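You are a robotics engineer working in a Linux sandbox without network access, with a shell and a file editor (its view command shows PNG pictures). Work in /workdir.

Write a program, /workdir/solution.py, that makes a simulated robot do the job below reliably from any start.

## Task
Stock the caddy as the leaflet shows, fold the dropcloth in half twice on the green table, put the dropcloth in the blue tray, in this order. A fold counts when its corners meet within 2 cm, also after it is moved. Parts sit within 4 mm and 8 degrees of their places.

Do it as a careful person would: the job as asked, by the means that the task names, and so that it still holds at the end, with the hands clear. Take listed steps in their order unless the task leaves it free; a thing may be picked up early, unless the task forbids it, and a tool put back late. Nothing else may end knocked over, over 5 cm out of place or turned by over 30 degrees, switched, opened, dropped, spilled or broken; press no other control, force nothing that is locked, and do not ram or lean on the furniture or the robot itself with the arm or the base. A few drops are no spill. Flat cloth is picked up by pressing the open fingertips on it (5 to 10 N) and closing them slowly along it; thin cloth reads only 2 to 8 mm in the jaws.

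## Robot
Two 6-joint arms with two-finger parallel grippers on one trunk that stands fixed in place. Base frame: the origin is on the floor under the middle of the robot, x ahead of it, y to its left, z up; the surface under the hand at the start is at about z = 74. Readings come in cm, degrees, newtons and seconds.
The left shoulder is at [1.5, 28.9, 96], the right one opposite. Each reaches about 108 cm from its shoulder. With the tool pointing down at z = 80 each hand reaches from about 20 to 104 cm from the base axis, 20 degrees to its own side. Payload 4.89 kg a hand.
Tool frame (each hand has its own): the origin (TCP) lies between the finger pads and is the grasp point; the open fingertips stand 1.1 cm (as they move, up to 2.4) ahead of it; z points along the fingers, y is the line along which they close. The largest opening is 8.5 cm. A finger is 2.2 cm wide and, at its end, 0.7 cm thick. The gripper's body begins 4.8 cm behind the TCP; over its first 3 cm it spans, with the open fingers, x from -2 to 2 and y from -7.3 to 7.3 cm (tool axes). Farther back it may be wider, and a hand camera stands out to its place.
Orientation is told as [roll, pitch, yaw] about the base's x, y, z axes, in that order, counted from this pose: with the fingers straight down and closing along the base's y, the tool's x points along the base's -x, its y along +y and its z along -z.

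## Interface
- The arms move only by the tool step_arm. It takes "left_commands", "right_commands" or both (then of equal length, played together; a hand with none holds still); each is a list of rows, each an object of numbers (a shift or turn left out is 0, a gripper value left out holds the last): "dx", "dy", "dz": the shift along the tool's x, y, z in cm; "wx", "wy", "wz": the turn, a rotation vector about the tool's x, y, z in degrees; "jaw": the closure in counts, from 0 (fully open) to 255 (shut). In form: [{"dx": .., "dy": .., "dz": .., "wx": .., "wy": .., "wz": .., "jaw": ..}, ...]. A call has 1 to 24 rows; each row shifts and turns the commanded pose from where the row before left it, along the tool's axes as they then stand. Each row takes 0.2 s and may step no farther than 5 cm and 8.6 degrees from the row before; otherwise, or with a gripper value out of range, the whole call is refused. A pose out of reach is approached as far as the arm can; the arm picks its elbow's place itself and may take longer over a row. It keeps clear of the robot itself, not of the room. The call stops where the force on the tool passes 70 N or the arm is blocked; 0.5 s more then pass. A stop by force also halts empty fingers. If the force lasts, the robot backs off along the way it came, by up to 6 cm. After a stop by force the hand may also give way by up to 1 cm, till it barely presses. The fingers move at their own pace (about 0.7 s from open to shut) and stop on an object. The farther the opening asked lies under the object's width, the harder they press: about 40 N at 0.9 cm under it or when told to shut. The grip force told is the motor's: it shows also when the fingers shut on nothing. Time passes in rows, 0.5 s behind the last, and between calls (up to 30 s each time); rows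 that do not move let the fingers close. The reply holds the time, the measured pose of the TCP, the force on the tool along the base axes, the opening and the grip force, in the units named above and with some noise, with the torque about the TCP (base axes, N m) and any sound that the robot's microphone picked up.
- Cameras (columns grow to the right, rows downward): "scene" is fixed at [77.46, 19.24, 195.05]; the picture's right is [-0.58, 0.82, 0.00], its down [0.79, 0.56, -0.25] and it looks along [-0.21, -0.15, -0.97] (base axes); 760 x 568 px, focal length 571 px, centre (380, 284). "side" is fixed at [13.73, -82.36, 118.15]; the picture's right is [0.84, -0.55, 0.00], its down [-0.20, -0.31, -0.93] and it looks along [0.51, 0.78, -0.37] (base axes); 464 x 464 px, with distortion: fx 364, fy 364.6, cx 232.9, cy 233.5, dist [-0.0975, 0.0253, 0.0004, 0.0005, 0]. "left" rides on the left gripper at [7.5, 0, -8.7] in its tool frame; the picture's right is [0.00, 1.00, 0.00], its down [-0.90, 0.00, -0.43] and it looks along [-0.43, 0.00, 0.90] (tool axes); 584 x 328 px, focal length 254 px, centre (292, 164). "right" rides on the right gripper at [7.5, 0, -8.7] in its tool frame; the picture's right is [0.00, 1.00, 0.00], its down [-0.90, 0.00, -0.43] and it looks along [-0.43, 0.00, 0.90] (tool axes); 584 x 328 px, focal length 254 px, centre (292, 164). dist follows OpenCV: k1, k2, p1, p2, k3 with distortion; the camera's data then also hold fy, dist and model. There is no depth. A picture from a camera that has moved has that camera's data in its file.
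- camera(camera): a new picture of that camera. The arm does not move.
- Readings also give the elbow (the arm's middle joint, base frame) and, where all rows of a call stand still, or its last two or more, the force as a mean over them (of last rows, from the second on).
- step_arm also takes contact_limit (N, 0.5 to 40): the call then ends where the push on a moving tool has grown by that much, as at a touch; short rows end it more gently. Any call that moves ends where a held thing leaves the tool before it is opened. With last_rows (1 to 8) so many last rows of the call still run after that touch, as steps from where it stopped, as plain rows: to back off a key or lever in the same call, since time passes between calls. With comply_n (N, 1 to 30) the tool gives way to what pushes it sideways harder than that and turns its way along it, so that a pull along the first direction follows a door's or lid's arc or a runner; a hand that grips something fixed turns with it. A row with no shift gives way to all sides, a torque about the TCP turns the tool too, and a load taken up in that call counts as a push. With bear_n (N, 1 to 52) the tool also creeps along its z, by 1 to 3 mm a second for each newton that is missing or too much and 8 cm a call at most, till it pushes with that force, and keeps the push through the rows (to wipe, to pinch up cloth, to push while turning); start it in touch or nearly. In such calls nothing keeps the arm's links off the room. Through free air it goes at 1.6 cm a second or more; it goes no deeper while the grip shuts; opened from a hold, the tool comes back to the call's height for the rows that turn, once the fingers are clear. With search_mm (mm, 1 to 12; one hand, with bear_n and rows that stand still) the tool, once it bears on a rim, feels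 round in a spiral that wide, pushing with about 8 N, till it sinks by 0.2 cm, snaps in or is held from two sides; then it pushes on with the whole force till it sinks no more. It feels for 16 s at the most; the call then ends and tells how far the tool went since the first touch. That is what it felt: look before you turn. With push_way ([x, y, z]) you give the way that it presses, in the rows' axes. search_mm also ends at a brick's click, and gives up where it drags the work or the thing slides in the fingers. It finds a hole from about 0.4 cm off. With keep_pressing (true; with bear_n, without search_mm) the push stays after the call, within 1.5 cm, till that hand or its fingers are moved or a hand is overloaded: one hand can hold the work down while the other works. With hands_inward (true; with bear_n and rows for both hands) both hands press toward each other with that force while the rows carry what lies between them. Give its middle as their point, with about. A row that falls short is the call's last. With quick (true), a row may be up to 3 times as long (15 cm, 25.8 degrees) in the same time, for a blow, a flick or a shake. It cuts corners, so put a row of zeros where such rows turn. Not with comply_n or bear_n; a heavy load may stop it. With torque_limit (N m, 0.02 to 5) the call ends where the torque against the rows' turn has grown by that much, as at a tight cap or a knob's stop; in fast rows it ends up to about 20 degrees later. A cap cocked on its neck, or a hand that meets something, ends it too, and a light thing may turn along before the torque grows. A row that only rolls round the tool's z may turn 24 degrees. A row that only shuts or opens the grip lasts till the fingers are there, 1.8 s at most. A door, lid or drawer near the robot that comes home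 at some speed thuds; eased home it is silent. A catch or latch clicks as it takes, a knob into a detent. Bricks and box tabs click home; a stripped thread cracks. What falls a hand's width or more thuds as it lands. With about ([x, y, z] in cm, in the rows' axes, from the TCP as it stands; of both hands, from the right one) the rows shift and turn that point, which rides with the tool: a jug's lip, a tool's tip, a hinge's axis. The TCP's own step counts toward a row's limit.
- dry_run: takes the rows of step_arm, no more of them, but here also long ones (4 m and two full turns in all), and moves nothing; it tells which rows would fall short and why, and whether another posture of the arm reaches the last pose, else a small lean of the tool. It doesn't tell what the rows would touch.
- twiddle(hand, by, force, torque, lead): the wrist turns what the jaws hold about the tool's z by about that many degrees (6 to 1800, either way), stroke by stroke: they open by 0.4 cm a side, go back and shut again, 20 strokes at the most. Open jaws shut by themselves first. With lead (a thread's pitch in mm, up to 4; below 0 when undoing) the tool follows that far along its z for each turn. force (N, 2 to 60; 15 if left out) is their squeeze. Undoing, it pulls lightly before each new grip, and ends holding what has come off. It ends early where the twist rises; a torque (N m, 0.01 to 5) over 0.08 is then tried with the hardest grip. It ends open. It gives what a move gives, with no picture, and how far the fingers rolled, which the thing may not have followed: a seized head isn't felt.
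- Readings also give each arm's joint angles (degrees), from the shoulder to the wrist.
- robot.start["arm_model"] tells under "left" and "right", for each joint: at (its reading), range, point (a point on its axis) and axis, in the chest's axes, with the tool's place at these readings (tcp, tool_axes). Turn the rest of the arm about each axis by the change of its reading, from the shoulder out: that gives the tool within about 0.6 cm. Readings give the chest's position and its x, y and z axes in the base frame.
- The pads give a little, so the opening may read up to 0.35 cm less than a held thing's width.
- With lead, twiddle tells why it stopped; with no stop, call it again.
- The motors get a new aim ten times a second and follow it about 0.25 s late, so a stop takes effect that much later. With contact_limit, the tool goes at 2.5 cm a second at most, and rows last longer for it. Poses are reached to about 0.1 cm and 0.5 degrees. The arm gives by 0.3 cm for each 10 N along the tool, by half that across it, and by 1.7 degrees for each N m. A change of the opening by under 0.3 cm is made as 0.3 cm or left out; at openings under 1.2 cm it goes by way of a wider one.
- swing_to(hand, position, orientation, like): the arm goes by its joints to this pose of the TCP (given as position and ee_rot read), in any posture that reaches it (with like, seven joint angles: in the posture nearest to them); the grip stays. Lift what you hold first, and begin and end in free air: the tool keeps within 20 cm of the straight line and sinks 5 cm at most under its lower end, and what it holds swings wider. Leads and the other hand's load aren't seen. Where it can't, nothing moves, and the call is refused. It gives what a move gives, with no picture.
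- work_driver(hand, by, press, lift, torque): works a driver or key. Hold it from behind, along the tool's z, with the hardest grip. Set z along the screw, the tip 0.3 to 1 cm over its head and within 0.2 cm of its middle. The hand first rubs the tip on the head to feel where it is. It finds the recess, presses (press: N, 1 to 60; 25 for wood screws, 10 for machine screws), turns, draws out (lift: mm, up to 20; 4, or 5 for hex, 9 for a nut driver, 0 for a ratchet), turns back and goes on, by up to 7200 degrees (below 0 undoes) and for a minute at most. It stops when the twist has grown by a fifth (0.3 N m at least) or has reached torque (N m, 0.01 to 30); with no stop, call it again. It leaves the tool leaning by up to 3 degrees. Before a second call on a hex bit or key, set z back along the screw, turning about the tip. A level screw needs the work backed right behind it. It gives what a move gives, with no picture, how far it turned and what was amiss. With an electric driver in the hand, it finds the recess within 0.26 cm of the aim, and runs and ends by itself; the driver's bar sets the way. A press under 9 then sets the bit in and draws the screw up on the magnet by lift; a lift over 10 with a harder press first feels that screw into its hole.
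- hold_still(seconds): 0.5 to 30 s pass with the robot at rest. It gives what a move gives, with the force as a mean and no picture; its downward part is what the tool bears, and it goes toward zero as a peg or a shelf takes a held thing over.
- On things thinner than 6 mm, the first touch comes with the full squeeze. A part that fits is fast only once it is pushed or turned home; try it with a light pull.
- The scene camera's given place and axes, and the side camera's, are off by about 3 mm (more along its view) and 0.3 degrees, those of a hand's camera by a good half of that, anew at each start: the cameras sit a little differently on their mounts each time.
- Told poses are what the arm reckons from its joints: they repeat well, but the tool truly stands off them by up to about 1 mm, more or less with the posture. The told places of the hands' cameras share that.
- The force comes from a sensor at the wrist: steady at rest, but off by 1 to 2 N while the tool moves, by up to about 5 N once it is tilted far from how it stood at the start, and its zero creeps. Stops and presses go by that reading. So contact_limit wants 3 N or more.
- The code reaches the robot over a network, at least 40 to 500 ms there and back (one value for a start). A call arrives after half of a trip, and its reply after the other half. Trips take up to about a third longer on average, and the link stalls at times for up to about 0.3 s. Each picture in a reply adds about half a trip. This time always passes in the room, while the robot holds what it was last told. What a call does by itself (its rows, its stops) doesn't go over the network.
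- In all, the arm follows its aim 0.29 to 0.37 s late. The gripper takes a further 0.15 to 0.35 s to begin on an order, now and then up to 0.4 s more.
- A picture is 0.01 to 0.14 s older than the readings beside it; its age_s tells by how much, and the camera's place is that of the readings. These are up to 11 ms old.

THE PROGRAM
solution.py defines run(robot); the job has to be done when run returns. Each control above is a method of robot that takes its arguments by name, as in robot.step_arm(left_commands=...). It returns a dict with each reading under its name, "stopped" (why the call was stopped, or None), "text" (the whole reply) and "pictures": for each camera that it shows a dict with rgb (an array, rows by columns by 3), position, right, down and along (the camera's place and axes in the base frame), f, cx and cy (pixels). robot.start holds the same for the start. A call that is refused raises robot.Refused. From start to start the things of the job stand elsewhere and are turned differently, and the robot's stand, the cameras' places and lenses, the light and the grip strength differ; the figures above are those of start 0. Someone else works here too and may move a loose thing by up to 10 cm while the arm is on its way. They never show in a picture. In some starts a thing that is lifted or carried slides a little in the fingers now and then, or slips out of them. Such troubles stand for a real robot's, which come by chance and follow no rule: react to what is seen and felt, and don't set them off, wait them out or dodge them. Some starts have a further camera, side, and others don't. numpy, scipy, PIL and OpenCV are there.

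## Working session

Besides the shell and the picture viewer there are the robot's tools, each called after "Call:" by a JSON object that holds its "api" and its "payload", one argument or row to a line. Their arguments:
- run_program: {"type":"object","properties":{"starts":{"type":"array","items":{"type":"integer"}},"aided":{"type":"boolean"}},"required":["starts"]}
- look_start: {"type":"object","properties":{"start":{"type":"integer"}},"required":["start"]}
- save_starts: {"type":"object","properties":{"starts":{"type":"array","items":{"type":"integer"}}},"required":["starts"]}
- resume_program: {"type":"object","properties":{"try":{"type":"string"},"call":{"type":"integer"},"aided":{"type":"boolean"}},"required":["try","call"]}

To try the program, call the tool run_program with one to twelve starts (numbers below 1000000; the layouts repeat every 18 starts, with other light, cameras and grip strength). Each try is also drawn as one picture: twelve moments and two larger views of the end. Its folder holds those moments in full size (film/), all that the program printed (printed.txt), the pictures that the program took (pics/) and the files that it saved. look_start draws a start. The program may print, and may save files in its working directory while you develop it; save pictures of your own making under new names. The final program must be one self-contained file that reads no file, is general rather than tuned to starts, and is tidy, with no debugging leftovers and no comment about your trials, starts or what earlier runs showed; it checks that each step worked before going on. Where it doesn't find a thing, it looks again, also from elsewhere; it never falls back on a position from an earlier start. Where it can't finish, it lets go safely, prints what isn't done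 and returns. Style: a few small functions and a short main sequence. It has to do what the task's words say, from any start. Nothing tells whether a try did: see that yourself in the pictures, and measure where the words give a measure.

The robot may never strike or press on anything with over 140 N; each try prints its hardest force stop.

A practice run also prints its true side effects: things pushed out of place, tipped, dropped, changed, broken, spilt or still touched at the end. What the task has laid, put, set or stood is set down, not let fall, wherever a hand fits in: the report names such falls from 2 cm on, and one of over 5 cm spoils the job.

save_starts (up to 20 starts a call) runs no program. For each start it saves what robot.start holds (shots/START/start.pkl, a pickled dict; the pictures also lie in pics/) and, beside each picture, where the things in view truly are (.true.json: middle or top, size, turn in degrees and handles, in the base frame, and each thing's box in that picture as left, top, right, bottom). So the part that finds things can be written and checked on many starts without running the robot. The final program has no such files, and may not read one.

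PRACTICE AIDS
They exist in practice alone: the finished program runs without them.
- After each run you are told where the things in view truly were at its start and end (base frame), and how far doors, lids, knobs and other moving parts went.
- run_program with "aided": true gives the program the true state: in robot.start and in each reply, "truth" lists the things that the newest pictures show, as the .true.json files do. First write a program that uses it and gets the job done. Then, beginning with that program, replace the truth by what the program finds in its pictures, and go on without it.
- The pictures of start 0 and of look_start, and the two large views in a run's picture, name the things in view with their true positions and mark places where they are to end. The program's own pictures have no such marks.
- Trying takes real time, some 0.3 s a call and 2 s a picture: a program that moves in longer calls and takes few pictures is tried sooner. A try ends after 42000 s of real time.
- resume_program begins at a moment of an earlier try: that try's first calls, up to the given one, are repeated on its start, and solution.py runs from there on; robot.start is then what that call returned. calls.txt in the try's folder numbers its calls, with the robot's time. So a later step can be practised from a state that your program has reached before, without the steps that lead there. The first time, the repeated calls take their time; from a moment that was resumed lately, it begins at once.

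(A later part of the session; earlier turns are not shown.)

```bash
cd /workdir && wc -l src/*.py && cat build.py && cat src/p1_core.py
```

```text
  272 src/p1_core.py
  151 src/p2_vision.py
  171 src/p3_parts.py
  357 src/p4_stock.py
  149 src/p5_sheet.py
  461 src/p6_cloth.py
    8 src/p9_main.py
 1569 total
import sys,glob,re
src=''.join(open(f).read() for f in sorted(glob.glob('/workdir/src/p*.py')))
if 'final' in sys.argv: src=re.sub(r'^ *note\(.*\n','',src,flags=re.M)
else:
    src+=open('/workdir/dev.py').read()
    for f in sys.argv[1:]: src+='\n'+open(f).read()
open('/workdir/solution.py','w').write(src); compile(src,'s','exec'); print(src.count('\n'),'lines')
"""Stock the paint caddy, fold the dropcloth twice and lay it in the blue tray.

Lengths are in cm, angles in degrees and forces in N. Places are in the base frame.
"""
from collections import namedtuple
from itertools import islice, product

import cv2
import numpy as np
from scipy.spatial.transform import Rotation

HANDS = LEFT, RIGHT = "left", "right"
SIDE, OTHER = {LEFT: 1, RIGHT: -1}, {LEFT: RIGHT, RIGHT: LEFT}
SHOULDER = {LEFT: np.array([6.0, 42.0]), RIGHT: np.array([6.0, -42.0])}
TABLE = 74.0
CAMERA_MOUNT = np.array([7.5, 0.0, -8.8])


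class Setback(Exception):
    """A step did not work out; it may be tried again."""


class Unfinished(Exception):
    """A step of the job could not be done."""


# ---------------------------------------------------------------- geometry

Pose = namedtuple("Pose", "place axes")
Solid = namedtuple("Solid", "xy yaw half radius bottom top lean", defaults=[0])


def vec(*values):
    return np.hstack(values).astype(float)


def norm(vectors):
    return np.linalg.norm(vectors, axis=-1)


def unit(vectors):
    return vectors / np.maximum(norm(vectors), 1e-9)[..., None]


def wrap(angle, period=360):
    return (angle + period / 2) % period - period / 2


def heading(direction):
    return np.degrees(np.arctan2(direction[1], direction[0]))


def toward(angle):
    return vec(np.cos(np.radians(angle)), np.sin(np.radians(angle)))


def turn(rotation_vector):
    return Rotation.from_rotvec(rotation_vector, degrees=True).as_matrix()


def spin(yaw):
    return turn([0, 0, yaw])


def tool_axes(yaw=0, pitch=0, roll=0):
    """Axes of a tool that points down at zero angles."""
    return spin(yaw) @ turn([0, pitch, 0]) @ turn([roll, 0, 0]) @ np.diag([-1.0, 1.0, -1.0])


def turn_between(axes, other):
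    return Rotation.from_matrix(axes.T @ other).as_rotvec(degrees=True)


def compose(outer, inner):
    return Pose(outer.place + outer.axes @ inner.place, outer.axes @ inner.axes)


def relative(origin, pose):
    return Pose(origin.axes.T @ (pose.place - origin.place), origin.axes.T @ pose.axes)


def shifted(pose, shift):
    return Pose(pose.place + shift, pose.axes)


def at_height(pose, z):
    return Pose(vec(pose.place[:2], z), pose.axes)


def between(start, end, share):
    return Pose(start.place + (end.place - start.place) * share,
                start.axes @ turn(turn_between(start.axes, end.axes) * share))


def spread_out(pose, points):
    """Points given in a pose's own frame, in the base frame."""
    return pose.place + points @ pose.axes.T


def placed(points, xy, yaw, z=0.0):
    return points @ spin(yaw).T + vec(xy, z)


def gap(points, solids):
    """Distance from each point to the nearest upright rounded box, negative inside one."""
    nearest = np.full(points.shape[:-1], 99.0)
    for solid in solids:
        offset = points[..., :2] - solid.xy - (points[..., 2:] - solid.bottom) * (solid.lean, 0)
        beyond = np.abs(offset @ spin(solid.yaw)[:2, :2]) - solid.half
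        side = norm(np.maximum(beyond, 0)) + np.minimum(beyond.max(-1), 0) - solid.radius
        height = np.maximum(points[..., 2] - solid.top, solid.bottom - points[..., 2])
        nearest = np.minimum(nearest, np.maximum(side, height))
    return nearest


def ring(radius, z, x=0.0, y=0.0, count=48):
    """A level circle as edge pieces, each a point and its neighbour along the edge."""
    angle = np.linspace(0, 2 * np.pi, count, endpoint=False)[:, None] + [0, 0.01]
    return np.stack([x + radius * np.cos(angle), y + radius * np.sin(angle), z + 0 * angle], -1)


def line(start, end, spacing=0.4):
    """A straight edge as edge pieces."""
    start, end = vec(*start), vec(*end)
    count = max(2, round(norm(end - start) / spacing))
    share = np.linspace(0, 1, count + 2)[1:-1, None] + [0, 0.001]
    return start + share[..., None] * (end - start)


def frame(half_x, half_y, z, x=0.0, y=0.0):
    """A level rectangle as edge pieces."""
    corners = [(x + i * half_x, y + j * half_y, z) for i, j in ((1, 1), (-1, 1), (-1, -1), (1, -1))]
    return np.concatenate([line(corners[k - 1], corners[k]) for k in range(4)])


# ---------------------------------------------------------------- the gripper's shape

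def fingertip(width):
    """How far the fingertips stand ahead of the TCP at this opening."""
    return float(np.interp(width, [0, 1.8, 3.1, 4.5, 5.8, 7.2, 8.5], [2.47, 2.47, 2.38, 2.24, 1.97, 1.6, 1.13]))


def finger_sections(width):
    """Corners of cross-sections through both fingers, in the tool frame."""
    tip, inner, knuckle = fingertip(width), width / 2, 6.3 + 0.14 * width
    sections = [(tip, 1.1, inner, inner + 0.75), (tip - 0.7, 1.1, inner, inner + 1.35),
                (tip - 2.2, 1.1, inner, inner + 1.35), (tip - 3.8, 1.1, inner, inner + 1.35),
                (tip - 4.7, 1.9, inner, inner + 3.1), (-4.8, 1.9, 0.7, (inner + 3.1 + knuckle) / 2),
                (-6.7, 1.9, 0, knuckle), (-9.6, 1.9, 0, knuckle)]
    return np.array([[[(x, side * y, z) for x in (-half, half) for y in (near, far)]
                      for z, half, near, far in sections] for side in (-1, 1)])


def hand_points(width):
    """Points on the outside of the gripper, its camera and the wrist, in the tool frame."""
    corners = finger_sections(width).reshape(-1, 4, 3)
    fingers = [(corners[:, i] + corners[:, j]) / 2 for i in range(4) for j in range(i, 4)]
    wrist = [ring(4.3, z, count=12)[:, 0] for z in (-8, -12, -16, -20, -25, -30)]
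    camera = list(product((-5.3, 6, 8, 10), (-2.2, 0, 2.2), (-8, -12)))
    return np.concatenate(fingers + wrist + [camera])


def forearm_room(hand, tool, solids):
    """How far the forearm's end keeps from the solids; it comes down low when the tool leans outward."""
    wrist = tool.place - 24.2 * tool.axes[:, 2]
    out = wrist[:2] - SHOULDER[hand]
    across = vec(toward(heading(out) + SIDE[hand] * np.degrees(np.arcsin(min(1, 13.4 / norm(out)))) + 90), 0)
    joint = wrist - 10 * unit(np.cross(tool.axes[:, 2], across))
    return gap(joint + across * SIDE[hand] * vec(-4, 1, 6, 11, 16)[:, None], solids).min() - 8


# ---------------------------------------------------------------- moving

def row_between(start, end):
    step = vec(relative(start, end).place, turn_between(start.axes, end.axes))
    return dict(zip(("dx", "dy", "dz", "wx", "wy", "wz"), step.tolist()))


def jaw_counts(width):
    return int(np.clip(round((8.52 - width) / 0.0334), 0, 255))


class Arms:
    """Both arms, with the poses they were last told and their latest readings."""

    def __init__(self, robot):
        self.robot, self.reading = robot, robot.start
        self.aim = {hand: self.pose(hand) for hand in (LEFT, RIGHT)}
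        self.camera_error = {hand: np.zeros(6) for hand in (LEFT, RIGHT)}

    def pose(self, hand):
        return Pose(vec(*self.reading[hand + "_position"]), tool_axes(*self.reading[hand + "_ee_rot"][::-1]))

    def width(self, hand):
        return self.reading[hand + "_grip_width"]

    def squeeze(self, hand):
        return self.reading[hand + "_grip_force"]

    def force(self, hand):
        return vec(*self.reading[hand + "_ft_force"])

    def look(self, hand):
        data = self.robot.camera(camera=hand)["pictures"][hand]
        return Picture(data, self.pose(hand), self.width(hand)).correct(self.camera_error[hand])

    def reaches(self, ways):
        """Whether the hands can pass through their lists of poses."""
        rows = {hand + "_commands": [row_between(*pair) for pair in zip([self.aim[hand]] + way, way)]
                for hand, way in ways.items()}
        try:
            return "short" not in self.robot.dry_run(**rows)["text"]
        except self.robot.Refused:
            return False

    def send(self, rows, **options):
        self.reading = self.robot.step_arm(**{hand + "_commands": rows[hand] for hand in rows}, **options)
        note(self.reading, rows, options)

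    def follow(self, ways, step=4.5, width=None, **options):
        """Move the hands together through their lists of poses; tells whether they got to the end."""
        if not self.reaches(ways):
            raise Setback("a pose is out of reach")
        tracks = {hand: [self.aim[hand]] for hand in ways}
        for leg, stride in enumerate(np.broadcast_to(step, len(next(iter(ways.values()))))):
            ends = {hand: (tracks[hand][-1], way[leg]) for hand, way in ways.items()}
            count = 1 + int(max(max(norm(b.place - a.place) / stride, norm(turn_between(a.axes, b.axes)) / 8)
                                for a, b in ends.values()))
            for hand in ways:
                tracks[hand] += [between(*ends[hand], (k + 1) / count) for k in range(count)]
        for first in range(1, len(next(iter(tracks.values()))), 24):
            pieces = {hand: [self.aim[hand]] + track[first:first + 24] for hand, track in tracks.items()}
            jaw = {} if width is None else {"jaw": jaw_counts(width)}
            self.send({hand: [row_between(*pair) | jaw for pair in zip(piece, piece[1:])]
                       for hand, piece in pieces.items()}, **options)
            if not all([self.arrived(hand, piece[-1]) for hand, piece in pieces.items()]):
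                return False
        return True

    def arrived(self, hand, aim):
        """Bring the hand's aim up to date after a call, and tell whether the hand got there."""
        pose = self.pose(hand)
        miss = max(norm(pose.place - aim.place), norm(turn_between(pose.axes, aim.axes)) / 4)
        failed = bool(self.reading["stopped"]) or miss > 1.2
        self.aim[hand] = pose if failed or (miss > 0.2 and norm(self.force(hand)) < 2.5) else aim
        return not failed

    def go(self, ways, **options):
        """Like follow, for moves that nothing should stop."""
        if not self.follow(ways, **options):
            raise Setback(self.reading["stopped"] or "a move fell short")

    def move(self, hand, *poses, **options):
        self.go({hand: list(poses)}, **options)

    def feel(self, hand, *poses, limit=6, step=0.45):
        """Move slowly and stop at a touch; tells whether the way was free."""
        return self.follow({hand: list(poses)}, step=step, contact_limit=limit)

    def grip(self, hands, width):
        self.send({hand: [{"jaw": jaw_counts(width)}] for hand in hands})

    def view(self, hand, eye, yaw=0, pitch=15, width=None):
        """A picture from eye, or from as near to it as the arm reaches."""
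        for lean, back in ((0, 0), (12, 0), (24, 2), (24, 8), (36, 14)):
            axes = tool_axes(yaw, pitch - lean)
            pose = Pose(vec(*eye) - (back, 0, 0) - axes @ CAMERA_MOUNT, axes)
            if self.reaches({hand: [pose]}):
                self.move(hand, pose, width=width)
                break
        return self.look(hand)
```

```bash
cd /workdir && cat src/p5_sheet.py src/p6_cloth.py
```

```text
# ---------------------------------------------------------------- seeing the cloth and the tray

CELL = 0.2
CLOTH_LENGTH, CLOTH_WIDTH = 50.0, 35.0
Tip = namedtuple("Tip", "xy inward quality flaw")
Sheet = namedtuple("Sheet", "outline area middle tips whole")


def corners_of(solid):
    half = solid.half + solid.radius
    return np.array([placed(vec(half * signs, z), solid.xy + ((z - solid.bottom) * solid.lean, 0), solid.yaw)
                     for signs in product((-1, 1), repeat=2) for z in (solid.bottom, solid.top)])


def cloth_evidence(picture, grid):
    """Positive where the picture shows cloth, negative where it shows something else, NaN where it shows nothing.

    The cloth is more orange than the table, except where it is overexposed.
    """
    image = cv2.GaussianBlur(picture.rgb, (0, 0), 0.8)
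    colours = sample(image, picture.pixels(grid))
    warmth, exposure = tint(colours)[..., :2] @ (1, -0.5), colours[..., 0] / max(np.percentile(image[..., 0], 99.5), 222)
    seen = picture.shows(grid) & (colours[..., 0] > 22)
    plain = seen & (exposure < 0.95) & (warmth > -0.25)
    if plain.sum() < 500:
        return np.full(warmth.shape, np.nan)
    limit = np.percentile(warmth[plain], 10) + np.interp(exposure, (0.8, 0.93, 0.97), (0.155, 0.115, 0))
    return np.where(seen, warmth - limit, np.nan)


def largest_patch(mask, grid):
    """The outline of the largest patch of a mask on a level grid, in even steps of CELL; None if there is none."""
    def border(image):
        return max(cv2.findContours(image, cv2.RETR_EXTERNAL, cv2.CHAIN_APPROX_NONE)[0], key=cv2.contourArea, default=None)

    contour = border(cv2.morphologyEx(mask.astype(np.uint8), cv2.MORPH_OPEN, np.ones((3, 3), np.uint8)))
    if contour is None or cv2.contourArea(contour) * CELL ** 2 < 25:
        return None
    patch = cv2.fillPoly(np.zeros(mask.shape, np.uint8), [contour], 1)
    contour = border(cv2.morphologyEx(patch, cv2.MORPH_CLOSE, cv2.getStructuringElement(cv2.MORPH_ELLIPSE, (15, 15))))
    points = grid[contour[:, 0, 1], contour[:, 0, 0], :2]
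    points = sum(np.roll(points, k, 0) for k in (-1, 0, 1)) / 3
    along = np.cumsum(norm(points - np.roll(points, 1, 0)))
    steps = np.arange(0, along[-1], CELL)
    return np.stack([np.interp(steps, along, values, period=along[-1]) for values in points.T], -1)


def fit_corner(outline, index):
    """Where the straight legs on both sides of an outline's point cross, and how far they are from a flat corner."""
    legs = [outline[(index + side * np.arange(7, 40)) % len(outline)] for side in (-1, 1)]
    normals = np.array([np.linalg.svd(leg - leg.mean(0))[2][1] for leg in legs])
    levels = [leg @ normal for leg, normal in zip(legs, normals)]
    crossing = np.linalg.lstsq(normals, np.mean(levels, axis=1))[0]
    return crossing, max(np.ptp(levels, axis=1).max() / 2, norm(outline - crossing).min() - 0.2, 3 * abs(normals[0] @ normals[1]))


def find_tips(outline):
    """The points where an outline comes to a tip; the quality tells how much each is like a true corner."""
    def legs(length):
        return [(np.roll(outline, side * round(length / CELL), 0) - outline) @ (1, 1j) for side in (-1, 1)]

    def angles(length):
        ahead, behind = legs(length)
        return np.degrees(np.angle(behind / ahead)) % 360

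    blunt = angles(1.6) + angles(3.5)
    likeness = np.mean([np.exp(-((angles(length) - 93) / 22) ** 2) for length in (1.6, 3.5, 7, 12)], axis=0)
    halfway = np.degrees(np.angle(legs(5)[0])) + angles(5) / 2
    tips = []
    for index in np.argsort(blunt)[:(blunt < 290).sum()]:
        if all(norm(outline[index] - tip.xy) > 4 for tip in tips):
            corner, flaw = fit_corner(outline, index)
            tips.append(Tip(corner if flaw < 0.6 else outline[index], toward(halfway[index]), likeness[index], flaw))
    return tips


def straight_run(outline, start, side):
    """How far an outline runs straight on from one of its points: the point where that ends."""
    points = np.roll(outline[::side], -norm(outline[::side] - start).argmin(), 0)
    for count in range(min(len(points) // 2, 270), 10, -3):
        if np.abs((points[:count] - start) @ toward(heading(points[count] - start) + 90)).max() < 1:
            break
    return points[count]


def find_hem(sheet):
    """The left and right corner of a short edge that lies flat and single on the robot's side of the cloth, or None."""
    for left, right in product([tip.xy for tip in sheet.tips if tip.flaw < 0.9], repeat=2):
        inward = toward(heading(left - right) - 90)
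        if abs(norm(left - right) - CLOTH_WIDTH) < 1.6 and inward[0] > 0.8 and norm(straight_run(sheet.outline, left, 1) - right) < 3.5:
            runs = [(straight_run(sheet.outline, corner, side) - corner) @ inward for corner, side in ((left, -1), (right, 1))]
            note("hem", left, right, runs)
            if min(runs) > 8 and (max(runs) > 29 or sheet.area > 1100):
                return np.array([left, right])
    return None


def see_cloth(pictures, bench):
    """The cloth's outline on the table, or None."""
    grid = level_grid(bench.corner + (33.5, 66), (33, 38), TABLE + 0.2, CELL)
    for picture in pictures:
        for solid in bench.furniture()[1:] + [bench.stocked_caddy()]:
            picture.hide(corners_of(solid._replace(radius=0.7)))
    evidence = np.fmin.reduce([cloth_evidence(picture, grid) for picture in pictures])
    outline = largest_patch(evidence > 0, grid)
    if outline is None:
        return None
    shape = cv2.moments(outline.astype(np.float32))
    unseen = cv2.dilate(np.isnan(evidence).astype(np.uint8), np.ones((5, 5), np.uint8))
    hidden = outline[unseen[tuple(np.round((outline - grid[0, 0, :2]) / CELL).astype(int).T)] > 0]
    tips = [tip for tip in find_tips(outline) if not (norm(hidden - tip.xy) < 1.5).any()]
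    return Sheet(outline, shape["m00"], vec(shape["m10"], shape["m01"]) / shape["m00"], tips, len(hidden) * CELL < 4)


def blueness(picture, grid):
    """How much bluer than the table the picture is on a grid, NaN where it shows nothing."""
    colours = sample(cv2.GaussianBlur(picture.rgb, (0, 0), 0.8), picture.pixels(grid)) + 4
    blue = np.where(picture.shows(grid), np.log(colours[..., 2] / colours[..., 1]), np.nan)
    return blue - np.nanpercentile(blue, 15)


def see_tray(pictures, bench):
    """The blue tray as far as it is seen, with its long side along its own x; None if it is not seen."""
    grid = level_grid(bench.corner + (35, 98), (33, 28), TABLE + 4, CELL)
    outline = largest_patch(np.fmin.reduce([blueness(picture, grid) for picture in pictures]) > 0.16, grid)
    if outline is None:
        return None
    middle, size, yaw = cv2.minAreaRect(outline.astype(np.float32))
    return Solid(vec(*middle), wrap(yaw + 90 * (size[1] > size[0]), 180), np.sort(size)[::-1] / 2 - 2, 2, TABLE, TABLE + 4)


def fit_rectangle(outline):
    """The corners, anticlockwise, of the four straight edges that best follow an outline, and its worst misfit."""
    corners = cv2.boxPoints(cv2.minAreaRect(outline.astype(np.float32))).astype(float)
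    for _ in range(2):
        sides = np.roll(corners, -1, 0) - corners
        offsets = (outline[:, None] - corners) @ (1, 1j) / (unit(sides) @ (1, 1j))
        nearest, lines = np.abs(offsets.imag).argmin(1), []
        for k in range(4):
            points = outline[nearest == k].astype(np.float32)
            if len(points) < 10:
                return corners, 99.0
            dx, dy, x, y = cv2.fitLine(points, cv2.DIST_HUBER, 0.3, 0.01, 0.01)[:, 0]
            lines.append((-dy, dx, dy * x - dx * y))
        crossings = np.cross(np.roll(lines, 1, 0), lines)
        corners = crossings[:, :2] / crossings[:, 2:]
    return corners, max(np.abs(offsets.imag).min(1).max(), 0.7 * norm(outline[:, None] - corners).min(0).max())


# ---------------------------------------------------------------- holding the cloth

OPENING = 5.5
Pinch = namedtuple("Pinch", "xy inward axes opening")
Plan = namedtuple("Plan", "hold lifting laying later edge direction", defaults=[[], None, None])
V = dict(force=8, force2=8, force3=10, w1=5.0, w2=5.0, w3=5.0, depth=3.6, inset=1.8, tilt=0, land=1.2, wr=4.5, sweep=7, rise=1, short=5.5)


class Missed(Setback):
    """A pinch has caught no cloth."""


def lane(bench):
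    """The y of the middle of the free table between the caddy and the tray."""
    return min((bench.caddy[1] + 13.6 + corners_of(bench.tray)[:, 1].min()) / 2, bench.caddy[1] + 41)


def obstacles(bench):
    """The things on the table; of the tray, its four walls."""
    half = bench.tray.half + bench.tray.radius
    walls = [bench.tray._replace(xy=placed(vec(side * (half - 0.3) * axis, 0), bench.tray.xy, bench.tray.yaw)[:2],
                                 half=(half - 0.3) * axis[::-1], radius=0.3) for axis in np.eye(2) for side in (-1, 1)]
    return bench.solids()[1:] + walls


def has_room(arms, bench, ways):
    """Whether the hands keep clear of the table, of the things on it and of each other on their ways."""
    outside, solids = hand_points(5), obstacles(bench)
    tools = {hand: [between(*pair, share) for pair in zip([arms.aim[hand]] + way, way) for share in (0.25, 0.5, 0.75, 1)]
             for hand, way in ways.items()}
    hands = np.array([[spread_out(tool, outside) for tool in way] for way in tools.values()])
    return (hands[..., outside[:, 2] < -2, 2].min() > TABLE + 0.5 and gap(hands, solids).min() > 0.5
            and all(forearm_room(hand, tool, solids) > 0.5 for hand in tools for tool in tools[hand][3::4])
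            and (len(hands) == 1 or norm(hands[0][:, ::2, None] - hands[1][:, None, ::2]).min() > 4))


def possible(arms, bench, ways):
    return has_room(arms, bench, ways) and arms.reaches(ways)


def lies_clear(bench, end, direction, length, width):
    """Whether cloth of this size that reaches back from a place would lie on the free table."""
    border = placed(frame(length / 2, width / 2, TABLE + 1, -length / 2)[:, 0], end, heading(direction))
    return gap(border, obstacles(bench)).min() > 0.8 and border[:, 0].min() > bench.corner[0] + 1


def look_down(arms, targets, height):
    """Pictures of the table around a target for each hand."""
    ways = {}
    for hand, xy in targets.items():
        rise(arms, hand)
        for pitch, lower in ((15, 0), (5, 0), (-5, 0), (-15, 0), (-25, 0), (-35, 0), (28, 0), (15, 10)):
            axes = tool_axes(0, pitch)
            eye = vec(xy - (height * np.tan(np.radians(13 - pitch)), 0), TABLE + height - lower)
            if arms.reaches({hand: [Pose(eye - axes @ CAMERA_MOUNT, axes)]}):
                ways[hand] = [Pose(eye - axes @ CAMERA_MOUNT, axes)]
                break
    if ways:
        arms.go(ways, width=1.5)
    return [arms.look(hand) for hand in targets]


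def park(arms, bench, hand):
    """Take a hand out of the other one's way."""
    rise(arms, hand)
    arms.move(hand, Pose(vec(42, lane(bench) + SIDE[hand] * 50, 112), tool_axes()))


def find_tray(arms, bench):
    pictures, tray = [], None
    for shift in ((0, 0), (-10, 0), (14, 0), (0, 12), (0, -12)):
        pictures += look_down(arms, {LEFT: (tray.xy if tray else bench.corner + (28, 100)) + shift}, 45)
        tray = see_tray(pictures, bench)
        if tray and np.abs(tray.half - (14.9, 10.9)).max() < 0.6:
            bench.tray = tray._replace(half=tray.half - 0.6)
            note("tray", tray)
            return
    raise Unfinished("the blue tray was not found")


def look_at_cloth(arms, bench):
    """The cloth's outline, from as many views as it takes to see all of it."""
    pictures, sheet = [], None
    centre = vec(bench.caddy[0] + 8, lane(bench))
    for shift in ((0, 0), (12, 0), (-11, 0), (0, 14), (0, -14)):
        pictures += look_down(arms, {hand: centre + shift + (0, SIDE[hand] * 15) for hand in HANDS}, 50)
        sheet = see_cloth(pictures, bench)
        if sheet and sheet.whole:
            break
    if sheet is None:
        raise Unfinished("the cloth is not on the table")
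    note("sheet", sheet.area, sheet.whole, [(tip.xy, tip.flaw) for tip in sheet.tips if tip.flaw < 1.2], truth(arms, "seen") is None)
    return sheet


def look_past(arms, bench, holder):
    """The cloth that trails behind the hand that holds it, as seen by the other hand."""
    hand, pictures = OTHER[holder], []
    for back in (23, 42):
        target = vec(max(fingertips_of(arms, holder)[0][0] - back, 30), lane(bench) + SIDE[hand] * 5)
        pictures += look_down(arms, {hand: target}, 54)
        pictures[-1].hide(spread_out(arms.aim[holder], hand_points(1)))
    sheet = see_cloth(pictures, bench)
    if sheet is None:
        raise Setback("the cloth does not lie where it was drawn")
    note("sheet", sheet.area, sheet.whole, [(tip.xy, tip.flaw) for tip in sheet.tips if tip.flaw < 1.2], truth(arms, "seen") is None)
    return sheet


def fingertips_of(arms, hand):
    """The place of a hand's shut fingertips, and their height over the table."""
    point = spread_out(arms.aim[hand], vec(0, 0, fingertip(0)))
    return point[:2], point[2] - TABLE


def fingertips_at(xy, height, axes, opening=0.0):
    """The tool pose with the fingertips' lowest edge at this height over the table."""
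    return Pose(vec(xy, TABLE + height + 1.1 * abs(axes[2, 0])) - axes[:, 2] * fingertip(opening), axes)


def tipped(axes, swing):
    """Tool axes with the fingers swung toward a level direction, by as many degrees as that is long."""
    return turn([swing[1], -swing[0], 0]) @ axes


def reaching(hand, xy, height, axes):
    """Like fingertips_at, but with the fingers swung outward or inward as far as the arm needs to get there."""
    out = xy - SHOULDER[hand]
    for lean in range(0, 50, 3):
        cos, sin = toward(lean)
        if np.hypot(norm(out) - 26.7 * sin - 10 * cos, TABLE + height - 96 + 26.7 * cos - 10 * sin) < 80:
            break
    return fingertips_at(xy, height, tipped(axes, unit(out) * (lean - 2.3 * max(0, 30 - norm(out)))))


def pinch_at(xy, inward, near, opening=OPENING):
    """A pinch that closes along a direction; of its two possible yaws it has the one nearer to near."""
    return Pinch(xy, inward, tool_axes(near + wrap(heading(inward) - 90 - near, 180)), opening)


def pinch_tip(tip, near):
    return pinch_at(tip.xy + tip.inward * (1.4 + OPENING / 2), tip.inward, near)


def kept(arms, hand, yaw):
    """The hold that a hand has already, as a pinch."""
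    return Pinch(fingertips_of(arms, hand)[0], vec(0, 0), tool_axes(yaw), 0)


def approach(pinch):
    low = fingertips_at(pinch.xy, 0, pinch.axes, pinch.opening)
    return [shifted(low, (0, 0, height)) for height in (13, 3, 1.5, 0)]


def retreat(hand, tool):
    """The way out of the cloth that a hand has laid down."""
    out = shifted(tool, (0, 0, 1.2) - 3.5 * tool.axes[:, 2])
    x, y, z = spread_out(out, vec(0, 0, fingertip(0)))
    return [out, reaching(hand, vec(x, y), z - TABLE + 12, tool_axes(heading(tool.axes[:, 1]) - 90))]


< truncated lines 313-328 >
...lf.middle) / 2 for hand, end in zip(pinches, ends)}

    def at(self, xy, height, share=1, tilt=(0, 0)):
        """The hands' poses with the middle between their fingertips at a place, after a share of the swing."""
        swing = spin(self.swing * share)
        return {hand: reaching(hand, xy + swing[:2, :2] @ self.sides[hand] * self.span, height, tipped(swing @ pinch.axes, tilt))
                for hand, pinch in self.pinches.items()}

    def lifting(self, xy, height):
        """Stages that lift the cloth and swing it to hang at a place."""
        return [self.at(self.middle + (xy - self.middle) * share, height * rise, share)
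                for share, rise in ((0, 0.5), (0.3, 0.9), (0.65, 1), (1, 1))]

    def ways(self, arms, stages):
        """The hands' ways down to their pinches and on through the stages."""
        return {hand: (approach(pinch)[::3] if pinch.opening else [arms.aim[hand]] * 2) + [stage[hand] for stage in stages]
                + retreat(hand, stages[-1][hand]) for hand, pinch in self.pinches.items()}


def nudge(arms, rows):
    """Play rows as they are, and keep the aims up to date."""
    arms.send(rows)
    for hand in rows:
        shift = vec(0, 0, sum(row.get("dz", 0) for row in rows[hand]))
        arms.aim[hand] = arms.pose(hand) if arms.reading["stopped"] else compose(arms.aim[hand], Pose(shift, np.eye(3)))


def closing_rows(opening):
    """Rows that shut the fingers slowly with their tips kept on the table."""
    widths = [*np.arange(opening, 1.3, -0.45), 0]
    shifts = [{"dz": fingertip(before) - fingertip(after)} for before, after in zip(widths, widths[1:])]
    return [shift | {"jaw": jaw_counts(width)} for shift, width in zip([{}] + shifts + [{}] * 2, widths[1:] + [0] * 3)]


def take_hold(arms, pinches, force):
    """Press the open fingertips on the cloth and gather it between them."""
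    opening = next(iter(pinches.values())).opening
    ways = {hand: approach(pinch) for hand, pinch in pinches.items()}
    arms.go({hand: way[:3] for hand, way in ways.items()}, step=(4.5, 3.5, 1.6), width=opening)
    if V.get("pics"): [arms.look(hand) for hand in pinches]
    idle = {hand: arms.force(hand)[2] for hand in pinches}
    arms.follow({hand: way[3:] for hand, way in ways.items()}, step=0.35, contact_limit=force + 4)
    for _ in range(6):
        lack = {hand: force + idle[hand] - arms.force(hand)[2] for hand in pinches}
        if max(map(abs, lack.values())) < 2.5:
            break
        nudge(arms, {hand: [{"dz": 0.03 * lack[hand]}, {}, {}] for hand in pinches})
    for _ in range(3):
        nudge(arms, {hand: closing_rows(opening) for hand in pinches})
        opening = min(map(arms.width, pinches))
        if not arms.reading["stopped"]:
            break
    arms.follow({hand: [shifted(arms.aim[hand], (0, 0, 2.5))] for hand in pinches}, step=1)
    note("PINCH", [(hand[0], pinch.xy, pinch.inward, arms.width(hand), arms.squeeze(hand)) for hand, pinch in pinches.items()])
    if V.get("pics"): [arms.look(hand) for hand in pinches]; truth(arms, "pinched")
    if not all(holds_cloth(arms, hand) for hand in pinches):
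        raise Missed("the fingers did not get hold of the cloth")


def let_go_of_cloth(arms, hands):
    note("RELEASE", [(hand[0], *fingertips_of(arms, hand), arms.width(hand)) for hand in hands])
    arms.grip(hands, 3.2)
    arms.go({hand: retreat(hand, arms.aim[hand]) for hand in hands}, step=(1.5, 4), width=4.5)


def lead(arms, stages, step):
    """Move the hands that hold the cloth through stages."""
    arms.go(in_turn(stages), step=step)
    if not all(holds_cloth(arms, hand) for hand in stages[0]):
        raise Setback("the cloth has slipped out of the fingers")


def handle(arms, bench, plans, force=8):
    """Pinch the cloth, lift it and lay it by the first plan that has room and is in reach; returns that plan."""
    plan = next((plan for plan in plans if possible(arms, bench, plan.hold.ways(arms, plan.lifting + plan.laying + plan.later))), None)
    if plan is None:
        raise Setback("there is no room to handle the cloth")
    note("PLAN", plans.__name__, [pinch.xy for pinch in plan.hold.pinches.values()], plan.hold.swing, plan.hold.span, plan[4:], [pose.place for pose in plan.lifting[-1].values()], [pose.place for pose in plan.laying[-1].values()])
    take_hold(arms, {hand: pinch for hand, pinch in plan.hold.pinches.items() if pinch.opening}, force)
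    lead(arms, plan.lifting, 3.8)
    [arms.look(hand) for hand in list(plan.hold.pinches)[:2 if V.get("pics") else 1]]; truth(arms, "hung")
    lead(arms, plan.laying, 3)
    return plan


def put_down(arms, bench):
    """After a setback: lay whatever the hands still hold of the cloth on the free table."""
    hands = [hand for hand in HANDS if holds_cloth(arms, hand)]
    for hand in set(HANDS) - set(hands):
        arms.grip([hand], 3.2)
        park(arms, bench, hand)
    if hands:
        hold = Hold({hand: kept(arms, hand, heading(arms.aim[hand].axes[:, 1]) - 90) for hand in hands}, 0)
        height = max(22, *(fingertips_of(arms, hand)[1] for hand in hands))
        middle = vec(bench.caddy[0] + 10, lane(bench))
        arms.go(in_turn([hold.at(hold.middle, height), hold.at(middle - (8, 0), height), hold.at(middle + (10, 0), 6)]), step=3)
        let_go_of_cloth(arms, hands)


# ---------------------------------------------------------------- opening the cloth

def reachable(arms, bench, hand, pinch):
    return possible(arms, bench, {hand: approach(pinch)[::3]})


def trailing_plans(arms, bench, sheet, hand):
    """Ways for one hand to hang the cloth from a tip and draw it over the table, so that its lowest corner trails."""
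    side = SIDE[hand]
    for tip in sorted(sheet.tips, key=lambda tip: -tip.quality - side * tip.xy[1] / 50):
        pinch = pinch_tip(tip, -30 * side)
        for inset in (0, 5, 10) if reachable(arms, bench, hand, pinch) else ():
            start = vec(bench.caddy[0] - 9 + inset, lane(bench) - side * (13 - inset))
            end = bench.caddy[:2] + ((40 - inset, 58) if hand == LEFT else (30, 26))
            hold = Hold({hand: pinch}, wrap(heading(end - start) - heading(pinch.axes[:, 1]), 180))
            laying = [hold.at(end + (start - end) * share, height) for share, height in ((0.8, 48), (0.15, 20), (0, 15))]
            yield Plan(hold, hold.lifting(start, 58), laying)


def draughts(bench, span):
    """Starts, ends and hanging lengths for laying cloth from two hands this far apart, the longest draws first."""
    cx, cy, _ = bench.caddy
    if span > 36:
        for near, far, side in product((-18, -12, -6, 0), (30, 26), (0, 3)):
            yield vec(max(cx + near, 25), lane(bench) + side), vec(cx + far, lane(bench) + side), 37
        return
    for far, facing, side in product(np.arange(max(cx + 40, 79), cx + 25, -3), (0, 7, 14), range(36, 54, 3)):
        end, direction = vec(far, cy + side), toward(facing)
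        if lies_clear(bench, end - 3 * direction, direction, min(45, far - cx + 5), CLOTH_WIDTH):
            yield end - direction * min(55, far - 26), end, 46


def spreading_plans(arms, bench, sheet, holder, on_corner):
    """Ways for the free hand to take a trailing corner, and for both hands to lay the cloth so that the others trail.

    The best corner is the other end of the holder's short edge; failing that, the farthest one.
    """
    hand, (xy, height) = OTHER[holder], fingertips_of(arms, holder)

    def worth(tip):
        distance = norm(tip.xy - xy)
        return distance - 5 * min(tip.flaw, 2) + 40 * (on_corner and 24 < distance < 35 and tip.flaw < 1.2)

    tips = sorted((tip for tip in sheet.tips if norm(tip.xy - xy) > 21), key=worth, reverse=True)
    for tip, flip in product(tips, (0, 180)):
        across = heading(SIDE[holder] * (xy - tip.xy - 4 * tip.inward))
        pinch = pinch_tip(tip, wrap(across - 90) / 2 + flip)
        if reachable(arms, bench, hand, pinch):
            for start, end, hang in draughts(bench, np.hypot(norm(xy - pinch.xy), height)):
                swing = wrap(heading(end - start) + 90 - across)
                hold = Hold({holder: kept(arms, holder, -swing / 2), hand: pinch}, swing, height, 1)
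                laying = [hold.at(start + (end - start) * share, 5 + rest * (hang - 5)) for share, rest in ((0.25, 0.85), (0.93, 0.06), (1, 0))]
                yield Plan(hold, hold.lifting(start, hang + 4), laying)


def open_out(arms, bench, sheet):
    """Pass the cloth from corner to corner between the hands till a short edge lies flat."""
    holder = RIGHT if norm(sheet.middle - SHOULDER[LEFT]) > 88 else LEFT
    park(arms, bench, OTHER[holder])
    handle(arms, bench, trailing_plans(arms, bench, sheet, holder))
    passes = 0
    for _ in range(8):
        sheet = look_past(arms, bench, holder)
        if find_hem(sheet) is not None:
            break
        try:
            handle(arms, bench, spreading_plans(arms, bench, sheet, holder, passes > 0))
            holder, passes = OTHER[holder], passes + 1
        except Missed as setback:
            print(f"opening the cloth: {setback}")
        let_go_of_cloth(arms, [OTHER[holder]])
    let_go_of_cloth(arms, [holder])


# ---------------------------------------------------------------- folding the cloth

def edge_hold(corners, inward, yaws, swing, opening):
    """A hold on the left and the right corner of an edge."""
    along = unit(corners[0] - corners[1])
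    return Hold({hand: pinch_at(corner + inward * V["depth"] - SIDE[hand] * V["inset"] * along, inward, yaw, opening)
                 for hand, corner, yaw in zip(HANDS, corners, yaws)}, swing)


def landing(hold, edge, direction, floor):
    """Stages that bring the held edge down, moving in a direction, so that it will fall open onto a place."""
    return [hold.at(edge - direction * (V["short"] + back), floor + V["land"] + height, 1, -direction * V["tilt"] * share)
            for back, height, share in ((3, 2.2, 0.8), (0, 0, 1))]


def stroking(tool, direction):
    """The way out of the cloth that strokes the pinched flap open."""
    return [shifted(tool, vec(direction * V["sweep"], height)) for height in (V["rise"], 12)]


def set_down(arms, stages, direction):
    lead(arms, stages, (2, 1))
    hands = list(stages[0])
    note("RELEASE", [(hand[0], *fingertips_of(arms, hand), arms.width(hand)) for hand in hands])
    [arms.look(hand) for hand in hands]; truth(arms, "held")
    arms.grip(hands, V["wr"])
    arms.look(hands[0]); truth(arms, "opened")
    arms.follow({hand: stroking(arms.aim[hand], direction) for hand in hands}, step=(1.2, 3))
    [arms.look(hand) for hand in hands]; truth(arms, "stroked")


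def folding_plan(hold, lifting, laying, edge, direction, half, floor):
    """A plan that carries the held edge over the crease and stops where the hands' cameras see the other edge."""
    over = [hold.at(edge - direction * (half + ahead), half - lower) for ahead, lower in ((1, 6.5), (-5, 9))]
    later = landing(hold, edge, direction, floor)
    later.append({hand: stroking(tool, direction)[0] for hand, tool in later[-1].items()})
    return Plan(hold, lifting, laying + over, later, edge, direction)


def corners_below(arms, bench, plan):
    """The corners that the held ones are to meet, seen by the hands' cameras; None where one does not lie flat."""
    swing, corners = spin(plan.hold.swing)[:2, :2], []
    for hand in HANDS:
        guess = plan.edge + swing @ plan.hold.sides[hand] * (plan.hold.span + 2 * V["inset"])
        sheet = see_cloth([arms.look(hand)], bench)
        tips = [tip for tip in (sheet.tips if sheet else []) if tip.flaw < 1 and norm(tip.xy - guess) < 7]
        note("below", hand, guess, [(tip.xy, tip.flaw) for tip in (sheet.tips if sheet else []) if norm(tip.xy - guess) < 9])
        corners += [tip.xy for tip in tips[:1]]
    truth(arms, "below")
    if len(corners) == 2 and abs(norm(corners[0] - corners[1]) - plan.hold.span - 2 * V["inset"]) < 1.6:
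        return np.array(corners)
    return None


def finish_fold(arms, plan, corners, floor):
    """Lay the held corners on the ones below."""
    edge, direction = plan.edge, plan.direction
    if corners is not None:
        swing = wrap(heading(corners[0] - corners[1]) - 90 - heading(direction), 180)
        plan.hold.swing += swing
        edge, direction = corners.mean(0), toward(heading(direction) + swing)
    note("LAND", edge, direction, plan.hold.span + 2 * V["inset"])
    set_down(arms, landing(plan.hold, edge, direction, floor), direction)
    return direction


def first_fold_plans(bench, hem):
    """Ways to hang the cloth from its hem, lay its lower half across the table and bring the hem back over it."""
    inward, half = toward(heading(hem[0] - hem[1]) - 90), CLOTH_LENGTH / 2
    x = np.clip(52, bench.caddy[0] + 7, bench.caddy[0] + 13)
    for shift, side, facing in product((0, -3, 3), (38, 36, 40), (90, -90)):
        direction, hold = toward(facing), edge_hold(hem, inward, (-facing, -facing), facing - heading(inward), V["w1"])
        edge = vec(x + shift, bench.caddy[1] + side) + direction * half / 2
        if lies_clear(bench, edge + 3 * direction, direction, half + 6, CLOTH_WIDTH + 1):
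            yield folding_plan(hold, hold.lifting(edge + 5 * direction, 2 * half - 3), [hold.at(edge - 7 * direction, 2 * half - 13.5)],
                               edge, direction, half, 0)


def fold_lengthwise(arms, bench, hem):
    """Make the first fold; returns the direction in which its open edge lies."""
    plan = handle(arms, bench, first_fold_plans(bench, hem), V["force"])
    for _ in range(3):
        corners = corners_below(arms, bench, plan)
        if corners is not None:
            return finish_fold(arms, plan, corners, 0)
        lead(arms, plan.laying[:1] + plan.lifting[-1:] + plan.laying, 3)
    raise Setback("the lower corners do not lie flat")


def sides_of(sheet):
    """The corners of a folded cloth: near left and near right, far left and far right."""
    corners, misfit = fit_rectangle(sheet.outline)
    note("rectangle", corners, norm(corners - np.roll(corners, 1, 0)), misfit)
    pairs = corners[np.argsort(corners[:, 0])].reshape(2, 2, 2)
    return np.array([pair[np.argsort(-pair[:, 1])] for pair in pairs])


def second_fold_plans(sheet):
    """Ways to lift one end of the doubled cloth over to the other."""
    sides, half = sides_of(sheet), CLOTH_WIDTH / 2
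    for held, other in (sides[::-1], sides):
        direction = unit(other.mean(0) - held.mean(0))
        hold, edge = edge_hold(held, direction, (-90, 90), 0, V["w2"]), other.mean(0) - direction * V["w2"] / 2
        yield folding_plan(hold, [hold.at(edge - direction * (half + 6), half - 9.5)], [], edge, direction, half, 0.4)


def fold_across(arms, bench, sheet):
    """Make the second fold; returns the direction in which its open edge lies."""
    plan = handle(arms, bench, second_fold_plans(sheet), V["force2"])
    return finish_fold(arms, plan, corners_below(arms, bench, plan), 0.4)
```

```bash
cd /workdir && cat x3.py x4.py xc.py dev.py src/p9_main.py t44.py t43.py
```

```text
import traceback
def setup95(robot):
    arms=begin(robot); bench=Bench(vec(39,-38,0),vec(25.6,-57.9),vec(74.8,-35),leaflet_parts(np.random.rand(4,3)))
    for p in bench.parts: p.seated=True
    bench.tray=Solid(vec(48.2,49.1),-11,vec(14.3,10.3),2,TABLE,TABLE+4)
    arms.camera_error[RIGHT]=np.array(ERR95)
    return arms,bench
def show(arms,tag,edge,d,hands=HANDS):
    [arms.look(h) for h in hands]; c=truth(arms,tag)
    if c is not None:
        n=toward(heading(d)+90); _bi.print(tag,' '.join('(%.1f %.1f %.1f)'%((q[:2]-edge)@d,(q[:2]-edge)@n,q[2]-74) for q in c),'w',[arms.width(h) for h in HANDS])
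    return c
def one_go(hold,edge,d,L):
    half=L/2; drop=L-5
    return Plan(hold,hold.lifting(edge,drop+3),[hold.at(edge-d*a,h) for a,h in((0.24*L,drop-0.17*L),(half+5,drop-half-1.5),(half,drop-half-4))],[hold.at(edge-d*5,0.5),hold.at(edge,0.5)],edge,d)
def script(arms,hold,edge,d,floor,steps):
    for a,h,w,tilt,step,look in steps:
        st=hold.at(edge+d*a,floor+h,1,d*tilt)
        if w: st={k:shifted(t,t.axes[:,2]*(fingertip(0)-fingertip(w))) for k,t in st.items()}
        ok=arms.follow(in_turn([st]),step=step,**({'width':w} if w else {}))
        if not ok: _bi.print('stopped',(arms.reading['stopped'] or '')[:60])
        if look: show(arms,'a%g h%g w%g Fz %.0f %.0f'%(a,h,w,arms.force(LEFT)[2],arms.force(RIGHT)[2]),edge,d,HANDS[:look])
def settle_edge(arms,bench,plan):
    corners=corners_below(arms,bench,plan); edge,d=plan.edge,plan.direction
    if corners is not None:
        swing=wrap(heading(corners[0]-corners[1])-90-heading(d),180); plan.hold.swing+=swing
        edge,d=corners.mean(0),toward(heading(d)+swing)
    else: _bi.print('no corners below')
    show(arms,'below',edge,d,()); return edge,d
def fold1(arms,bench,hem,steps):
    inward=toward(heading(hem[0]-hem[1])-90)
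    def plans():
        hold=edge_hold(hem,inward,(-90,-90),90-heading(inward),V['w1'])
        yield one_go(hold,vec(50,-11),vec(0,-1),50)
    plan=handle(arms,bench,plans(),V['force']); edge,d=settle_edge(arms,bench,plan)
    script(arms,plan.hold,edge,d,0,steps); return edge,d
def run(robot):
    arms,bench=setup95(robot); V.update(depth=3.6,inset=1.6,w1=5.0,force=7)
    try: experiment(arms,bench)
    except Exception: _bi.print(traceback.format_exc()[-400:])
HEM95=np.array([[37.5,26.6],[38.9,-7.9]])
ERR95=[-0.318, 0.103, 0.023, -0.022, 0.053, -0.089]
def experiment(arms,bench):
    fold1(arms,bench,HEM95,[(-9.5,6,0,0,3,0),(-5.5,2.8,0,0,1.5,2),(-7,0.6,0,0,0.7,2),(-7,0.6,2.5,0,1,2),(-5,0.6,7.5,0,0.5,2),(-5,10,7.5,0,3,2)])
KEYS=[[68.7, 32.1], [57.9, 36.1], [46.9, 33.7], [40.5, 24.3], [55.1, 27.3], [47.2, 24.0], [66.5, 20.8], [53.8, 24.7], [61.6, 25.0], [60.2, 24.1], [58.3, 16.8], [51.7, 30.9], [59.6, 11.7], [43.9, 8.2], [53.5, 22.3], [51.4, 10.1], [61.6, 23.8], [53.0, 20.1]]
def layout_of(arms):
    c=truth_cloth(arms); return int(norm(np.array(KEYS)-c[3][:2]).argmin())
def truth_cloth(arms):
    T=arms.robot.start.get('truth',[])+arms.robot.camera(camera='scene')['truth']
    return [t for t in T if t['name']=='dropcloth'][0]['own_corners']
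def begin(robot):
    if 'left_position' not in robot.start: robot.start=robot.hold_still(seconds=0.5)
    return Arms(robot)
def truth(arms,tag=''):
    for k in range(2):
        for t in getattr(arms,'truth',None) or []:
            if t['name']=='dropcloth':
                c=np.array(t['own_corners']); note('CLOTH',tag,c.tolist(),t['lies_open'],t['top_z'],'sides',norm(c-np.roll(c,-1,0)),'diag',norm(c[:2]-c[2:])); return c
        if not k: arms.truth=arms.robot.camera(camera='scene').get('truth')
def aided_bench(arms):
    T=arms.robot.start.get('truth',[])+arms.robot.camera(camera='scene')['truth']
    for t in T:
        if t['name']=='paint caddy': cx,cy=t['centre'][:2]; break
        if t['name']=='green table': cx,cy=vec(*t['top'][:2])-(21.5,43); break
    return Bench(vec(cx,cy,0),vec(cx-13.4,cy-19.9),vec(cx+35.8,cy+3),[])
def clear_parts(arms,bench):
    arms.move(LEFT, Pose(vec(45, 45, 108), tool_axes()))
    arms.view(RIGHT,vec(bench.caddy[:2]+(15,12),TABLE+42),0,10,1.5)
    shapes={'sanding':BLOCK,'painter':TAPE,'wall':BOTTLE,'mini':SLEEVE,'sage':POT,'brick':POT,'slate':POT,'trim':POT}
    for _ in range(9):
        T=[t for t in arms.truth if t['name'].split()[0] in shapes and t['centre'][2]>74 and t['centre'][1]>bench.caddy[1]+6 and t['centre'][0]<bench.shelf[0]-1.5 and t['centre'][0]>bench.caddy[0]-10]
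        if not T: break
        t=max(T,key=lambda t:t['centre'][1]); s=shapes[t['name'].split()[0]]
        p=vec(*t['centre'][:2],TABLE+s.height-s.depth+2.3)-((0,4.38,0) if s is TAPE else 0); A=tool_axes(wrap(t['yaw']+90,180) if s is BLOCK else 0)
        try:
            arms.move(RIGHT,Pose(vec(p[:2],92),A),Pose(p,A),width=s.width+2,step=(4.8,3)); arms.grip([RIGHT],s.width-0.8)
            arms.follow({RIGHT:[Pose(vec(p[:2],98),A),Pose(vec(bench.caddy[0]+12,bench.corner[1]-12,98),A)]},step=4.8); arms.grip([RIGHT],8)
        except Setback as e: note('clear',e); rise(arms,RIGHT)
        arms.view(RIGHT,vec(bench.caddy[:2]+(15,12),TABLE+42),0,10,1.5)
def tr(arms,tag=''):
    arms.truth=arms.robot.camera(camera='scene').get('truth'); return truth(arms,tag)

# dev hooks
import pickle as _pk, time as _tm, sys as _sys, builtins as _bi
np.set_printoptions(precision=2,suppress=True,linewidth=200)
_LOG=open('log.txt','w',buffering=1); _T0=_tm.time(); _N=[0]
def _f(x):
    if isinstance(x,(float,np.floating)): return f'{x:.2f}'
    if isinstance(x,(list,tuple)): return '('+' '.join(map(_f,x))+')'
    return str(x)
def _who():
    f=_sys._getframe(2); n=[]
    while f and len(n)<2:
        c=f.f_code.co_name
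        if c not in('send','follow','go','move','feel','grip','look','view','_look','<listcomp>','rise'): n.append(c)
        f=f.f_back
    return n[0]
def note(*a):
    if isinstance(a[0],dict) and 'stopped' in a[0]:
        r=a[0]
        for h in a[1]: _bi.print('  >',_who(),h[0],len(a[1][h]),r[h+'_position'],r[h+'_ee_rot'],'F',r[h+'_ft_force'],'w',r[h+'_grip_width'],r[h+'_grip_force'],'t',r['time_s'],round(_tm.time()-_T0),(r['stopped'] or '')[:110],file=_LOG)
    else: _bi.print(*map(_f,a),file=_LOG)
def print(*a): _bi.print(*a); note('PRINT',*a)
def _look(self,hand):
    r=self.robot.camera(camera=hand); d=r['pictures'][hand]; _N[0]+=1; tag=_who(); self.truth=r.get('truth')
    _pk.dump(dict(pic=d,truth=r.get('truth'),tcp=tuple(self.pose(hand)),w=self.width(hand),tag=tag,hand=hand,err=self.camera_error[hand]),open(f'snap{_N[0]:03d}_{tag}.pkl','wb'))
    note('  snap',_N[0],tag,hand[0])
    return Picture(d,self.pose(hand),self.width(hand)).correct(self.camera_error[hand])
Arms.look=_look
_reaches=Arms.reaches
def _r(self,ways):
    ok=_reaches(self,ways)
    if not ok: note('  unreachable',[(h[0],[p.place for p in w]) for h,w in ways.items()])
    return ok
Arms.reaches=_r

# ---------------------------------------------------------------- the job

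def run(robot):
    arms = Arms(robot)
    arms.move(LEFT, Pose(vec(45, 45, 108), tool_axes()))
    bench = study_bench(arms)
    stock_caddy(arms, bench)
exec(open('dv.py').read())
import sys
# usage: trydir ncols snaps...  (crop x0:x1)
ims=[]
for n in sys.argv[3:]:
    full=n.endswith('f'); f=glob.glob(f'runs/{sys.argv[1]}*/snap{int(n.rstrip("f")):03d}*.pkl')[0]; d=pickle.load(open(f,'rb')); im=bgr(d); p=P(d)
    im=(255*(im/255)**0.7).astype(np.uint8); x0,y0,z=(0,0,440/584) if full else (162,70,440/260)
    im=cv2.resize(im if full else im[70:264,162:422],None,fx=z,fy=z,interpolation=cv2.INTER_CUBIC); im=cv2.copyMakeBorder(im[:328],0,328-len(im[:328]),0,0,0)
    for t in thing(d,'dropcloth'):
        for u,v in p.pixels(np.array(t['own_corners'])): cv2.circle(im,(int((u-x0)*z),int((v-y0)*z)),4,(255,0,255),1)
    cv2.putText(im,'%s %s %s w%.2f'%(n,d['tag'],d['hand'][0],d['w']),(4,14),0,0.5,(255,255,255)); ims.append(im)
n=int(sys.argv[2])
while len(ims)%n: ims.append(ims[0]*0)
cv2.imwrite('v/a.png',np.vstack([np.hstack(ims[i:i+n]) for i in range(0,len(ims),n)]))
exec(open('fake.py').read())
import builtins as _bi
exec(open('x3.py').read()); exec(open('x4.py').read())
def begin(r): return Arms(r)
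VERB='v' in sys.argv
R=Fake(); a=Arms(R); look_down(a,{h:vec(59,3+SIDE[h]*15) for h in HANDS},50); R.start=R.read(); run(R); print(R.fails[:3],R.rows*0.2)
```

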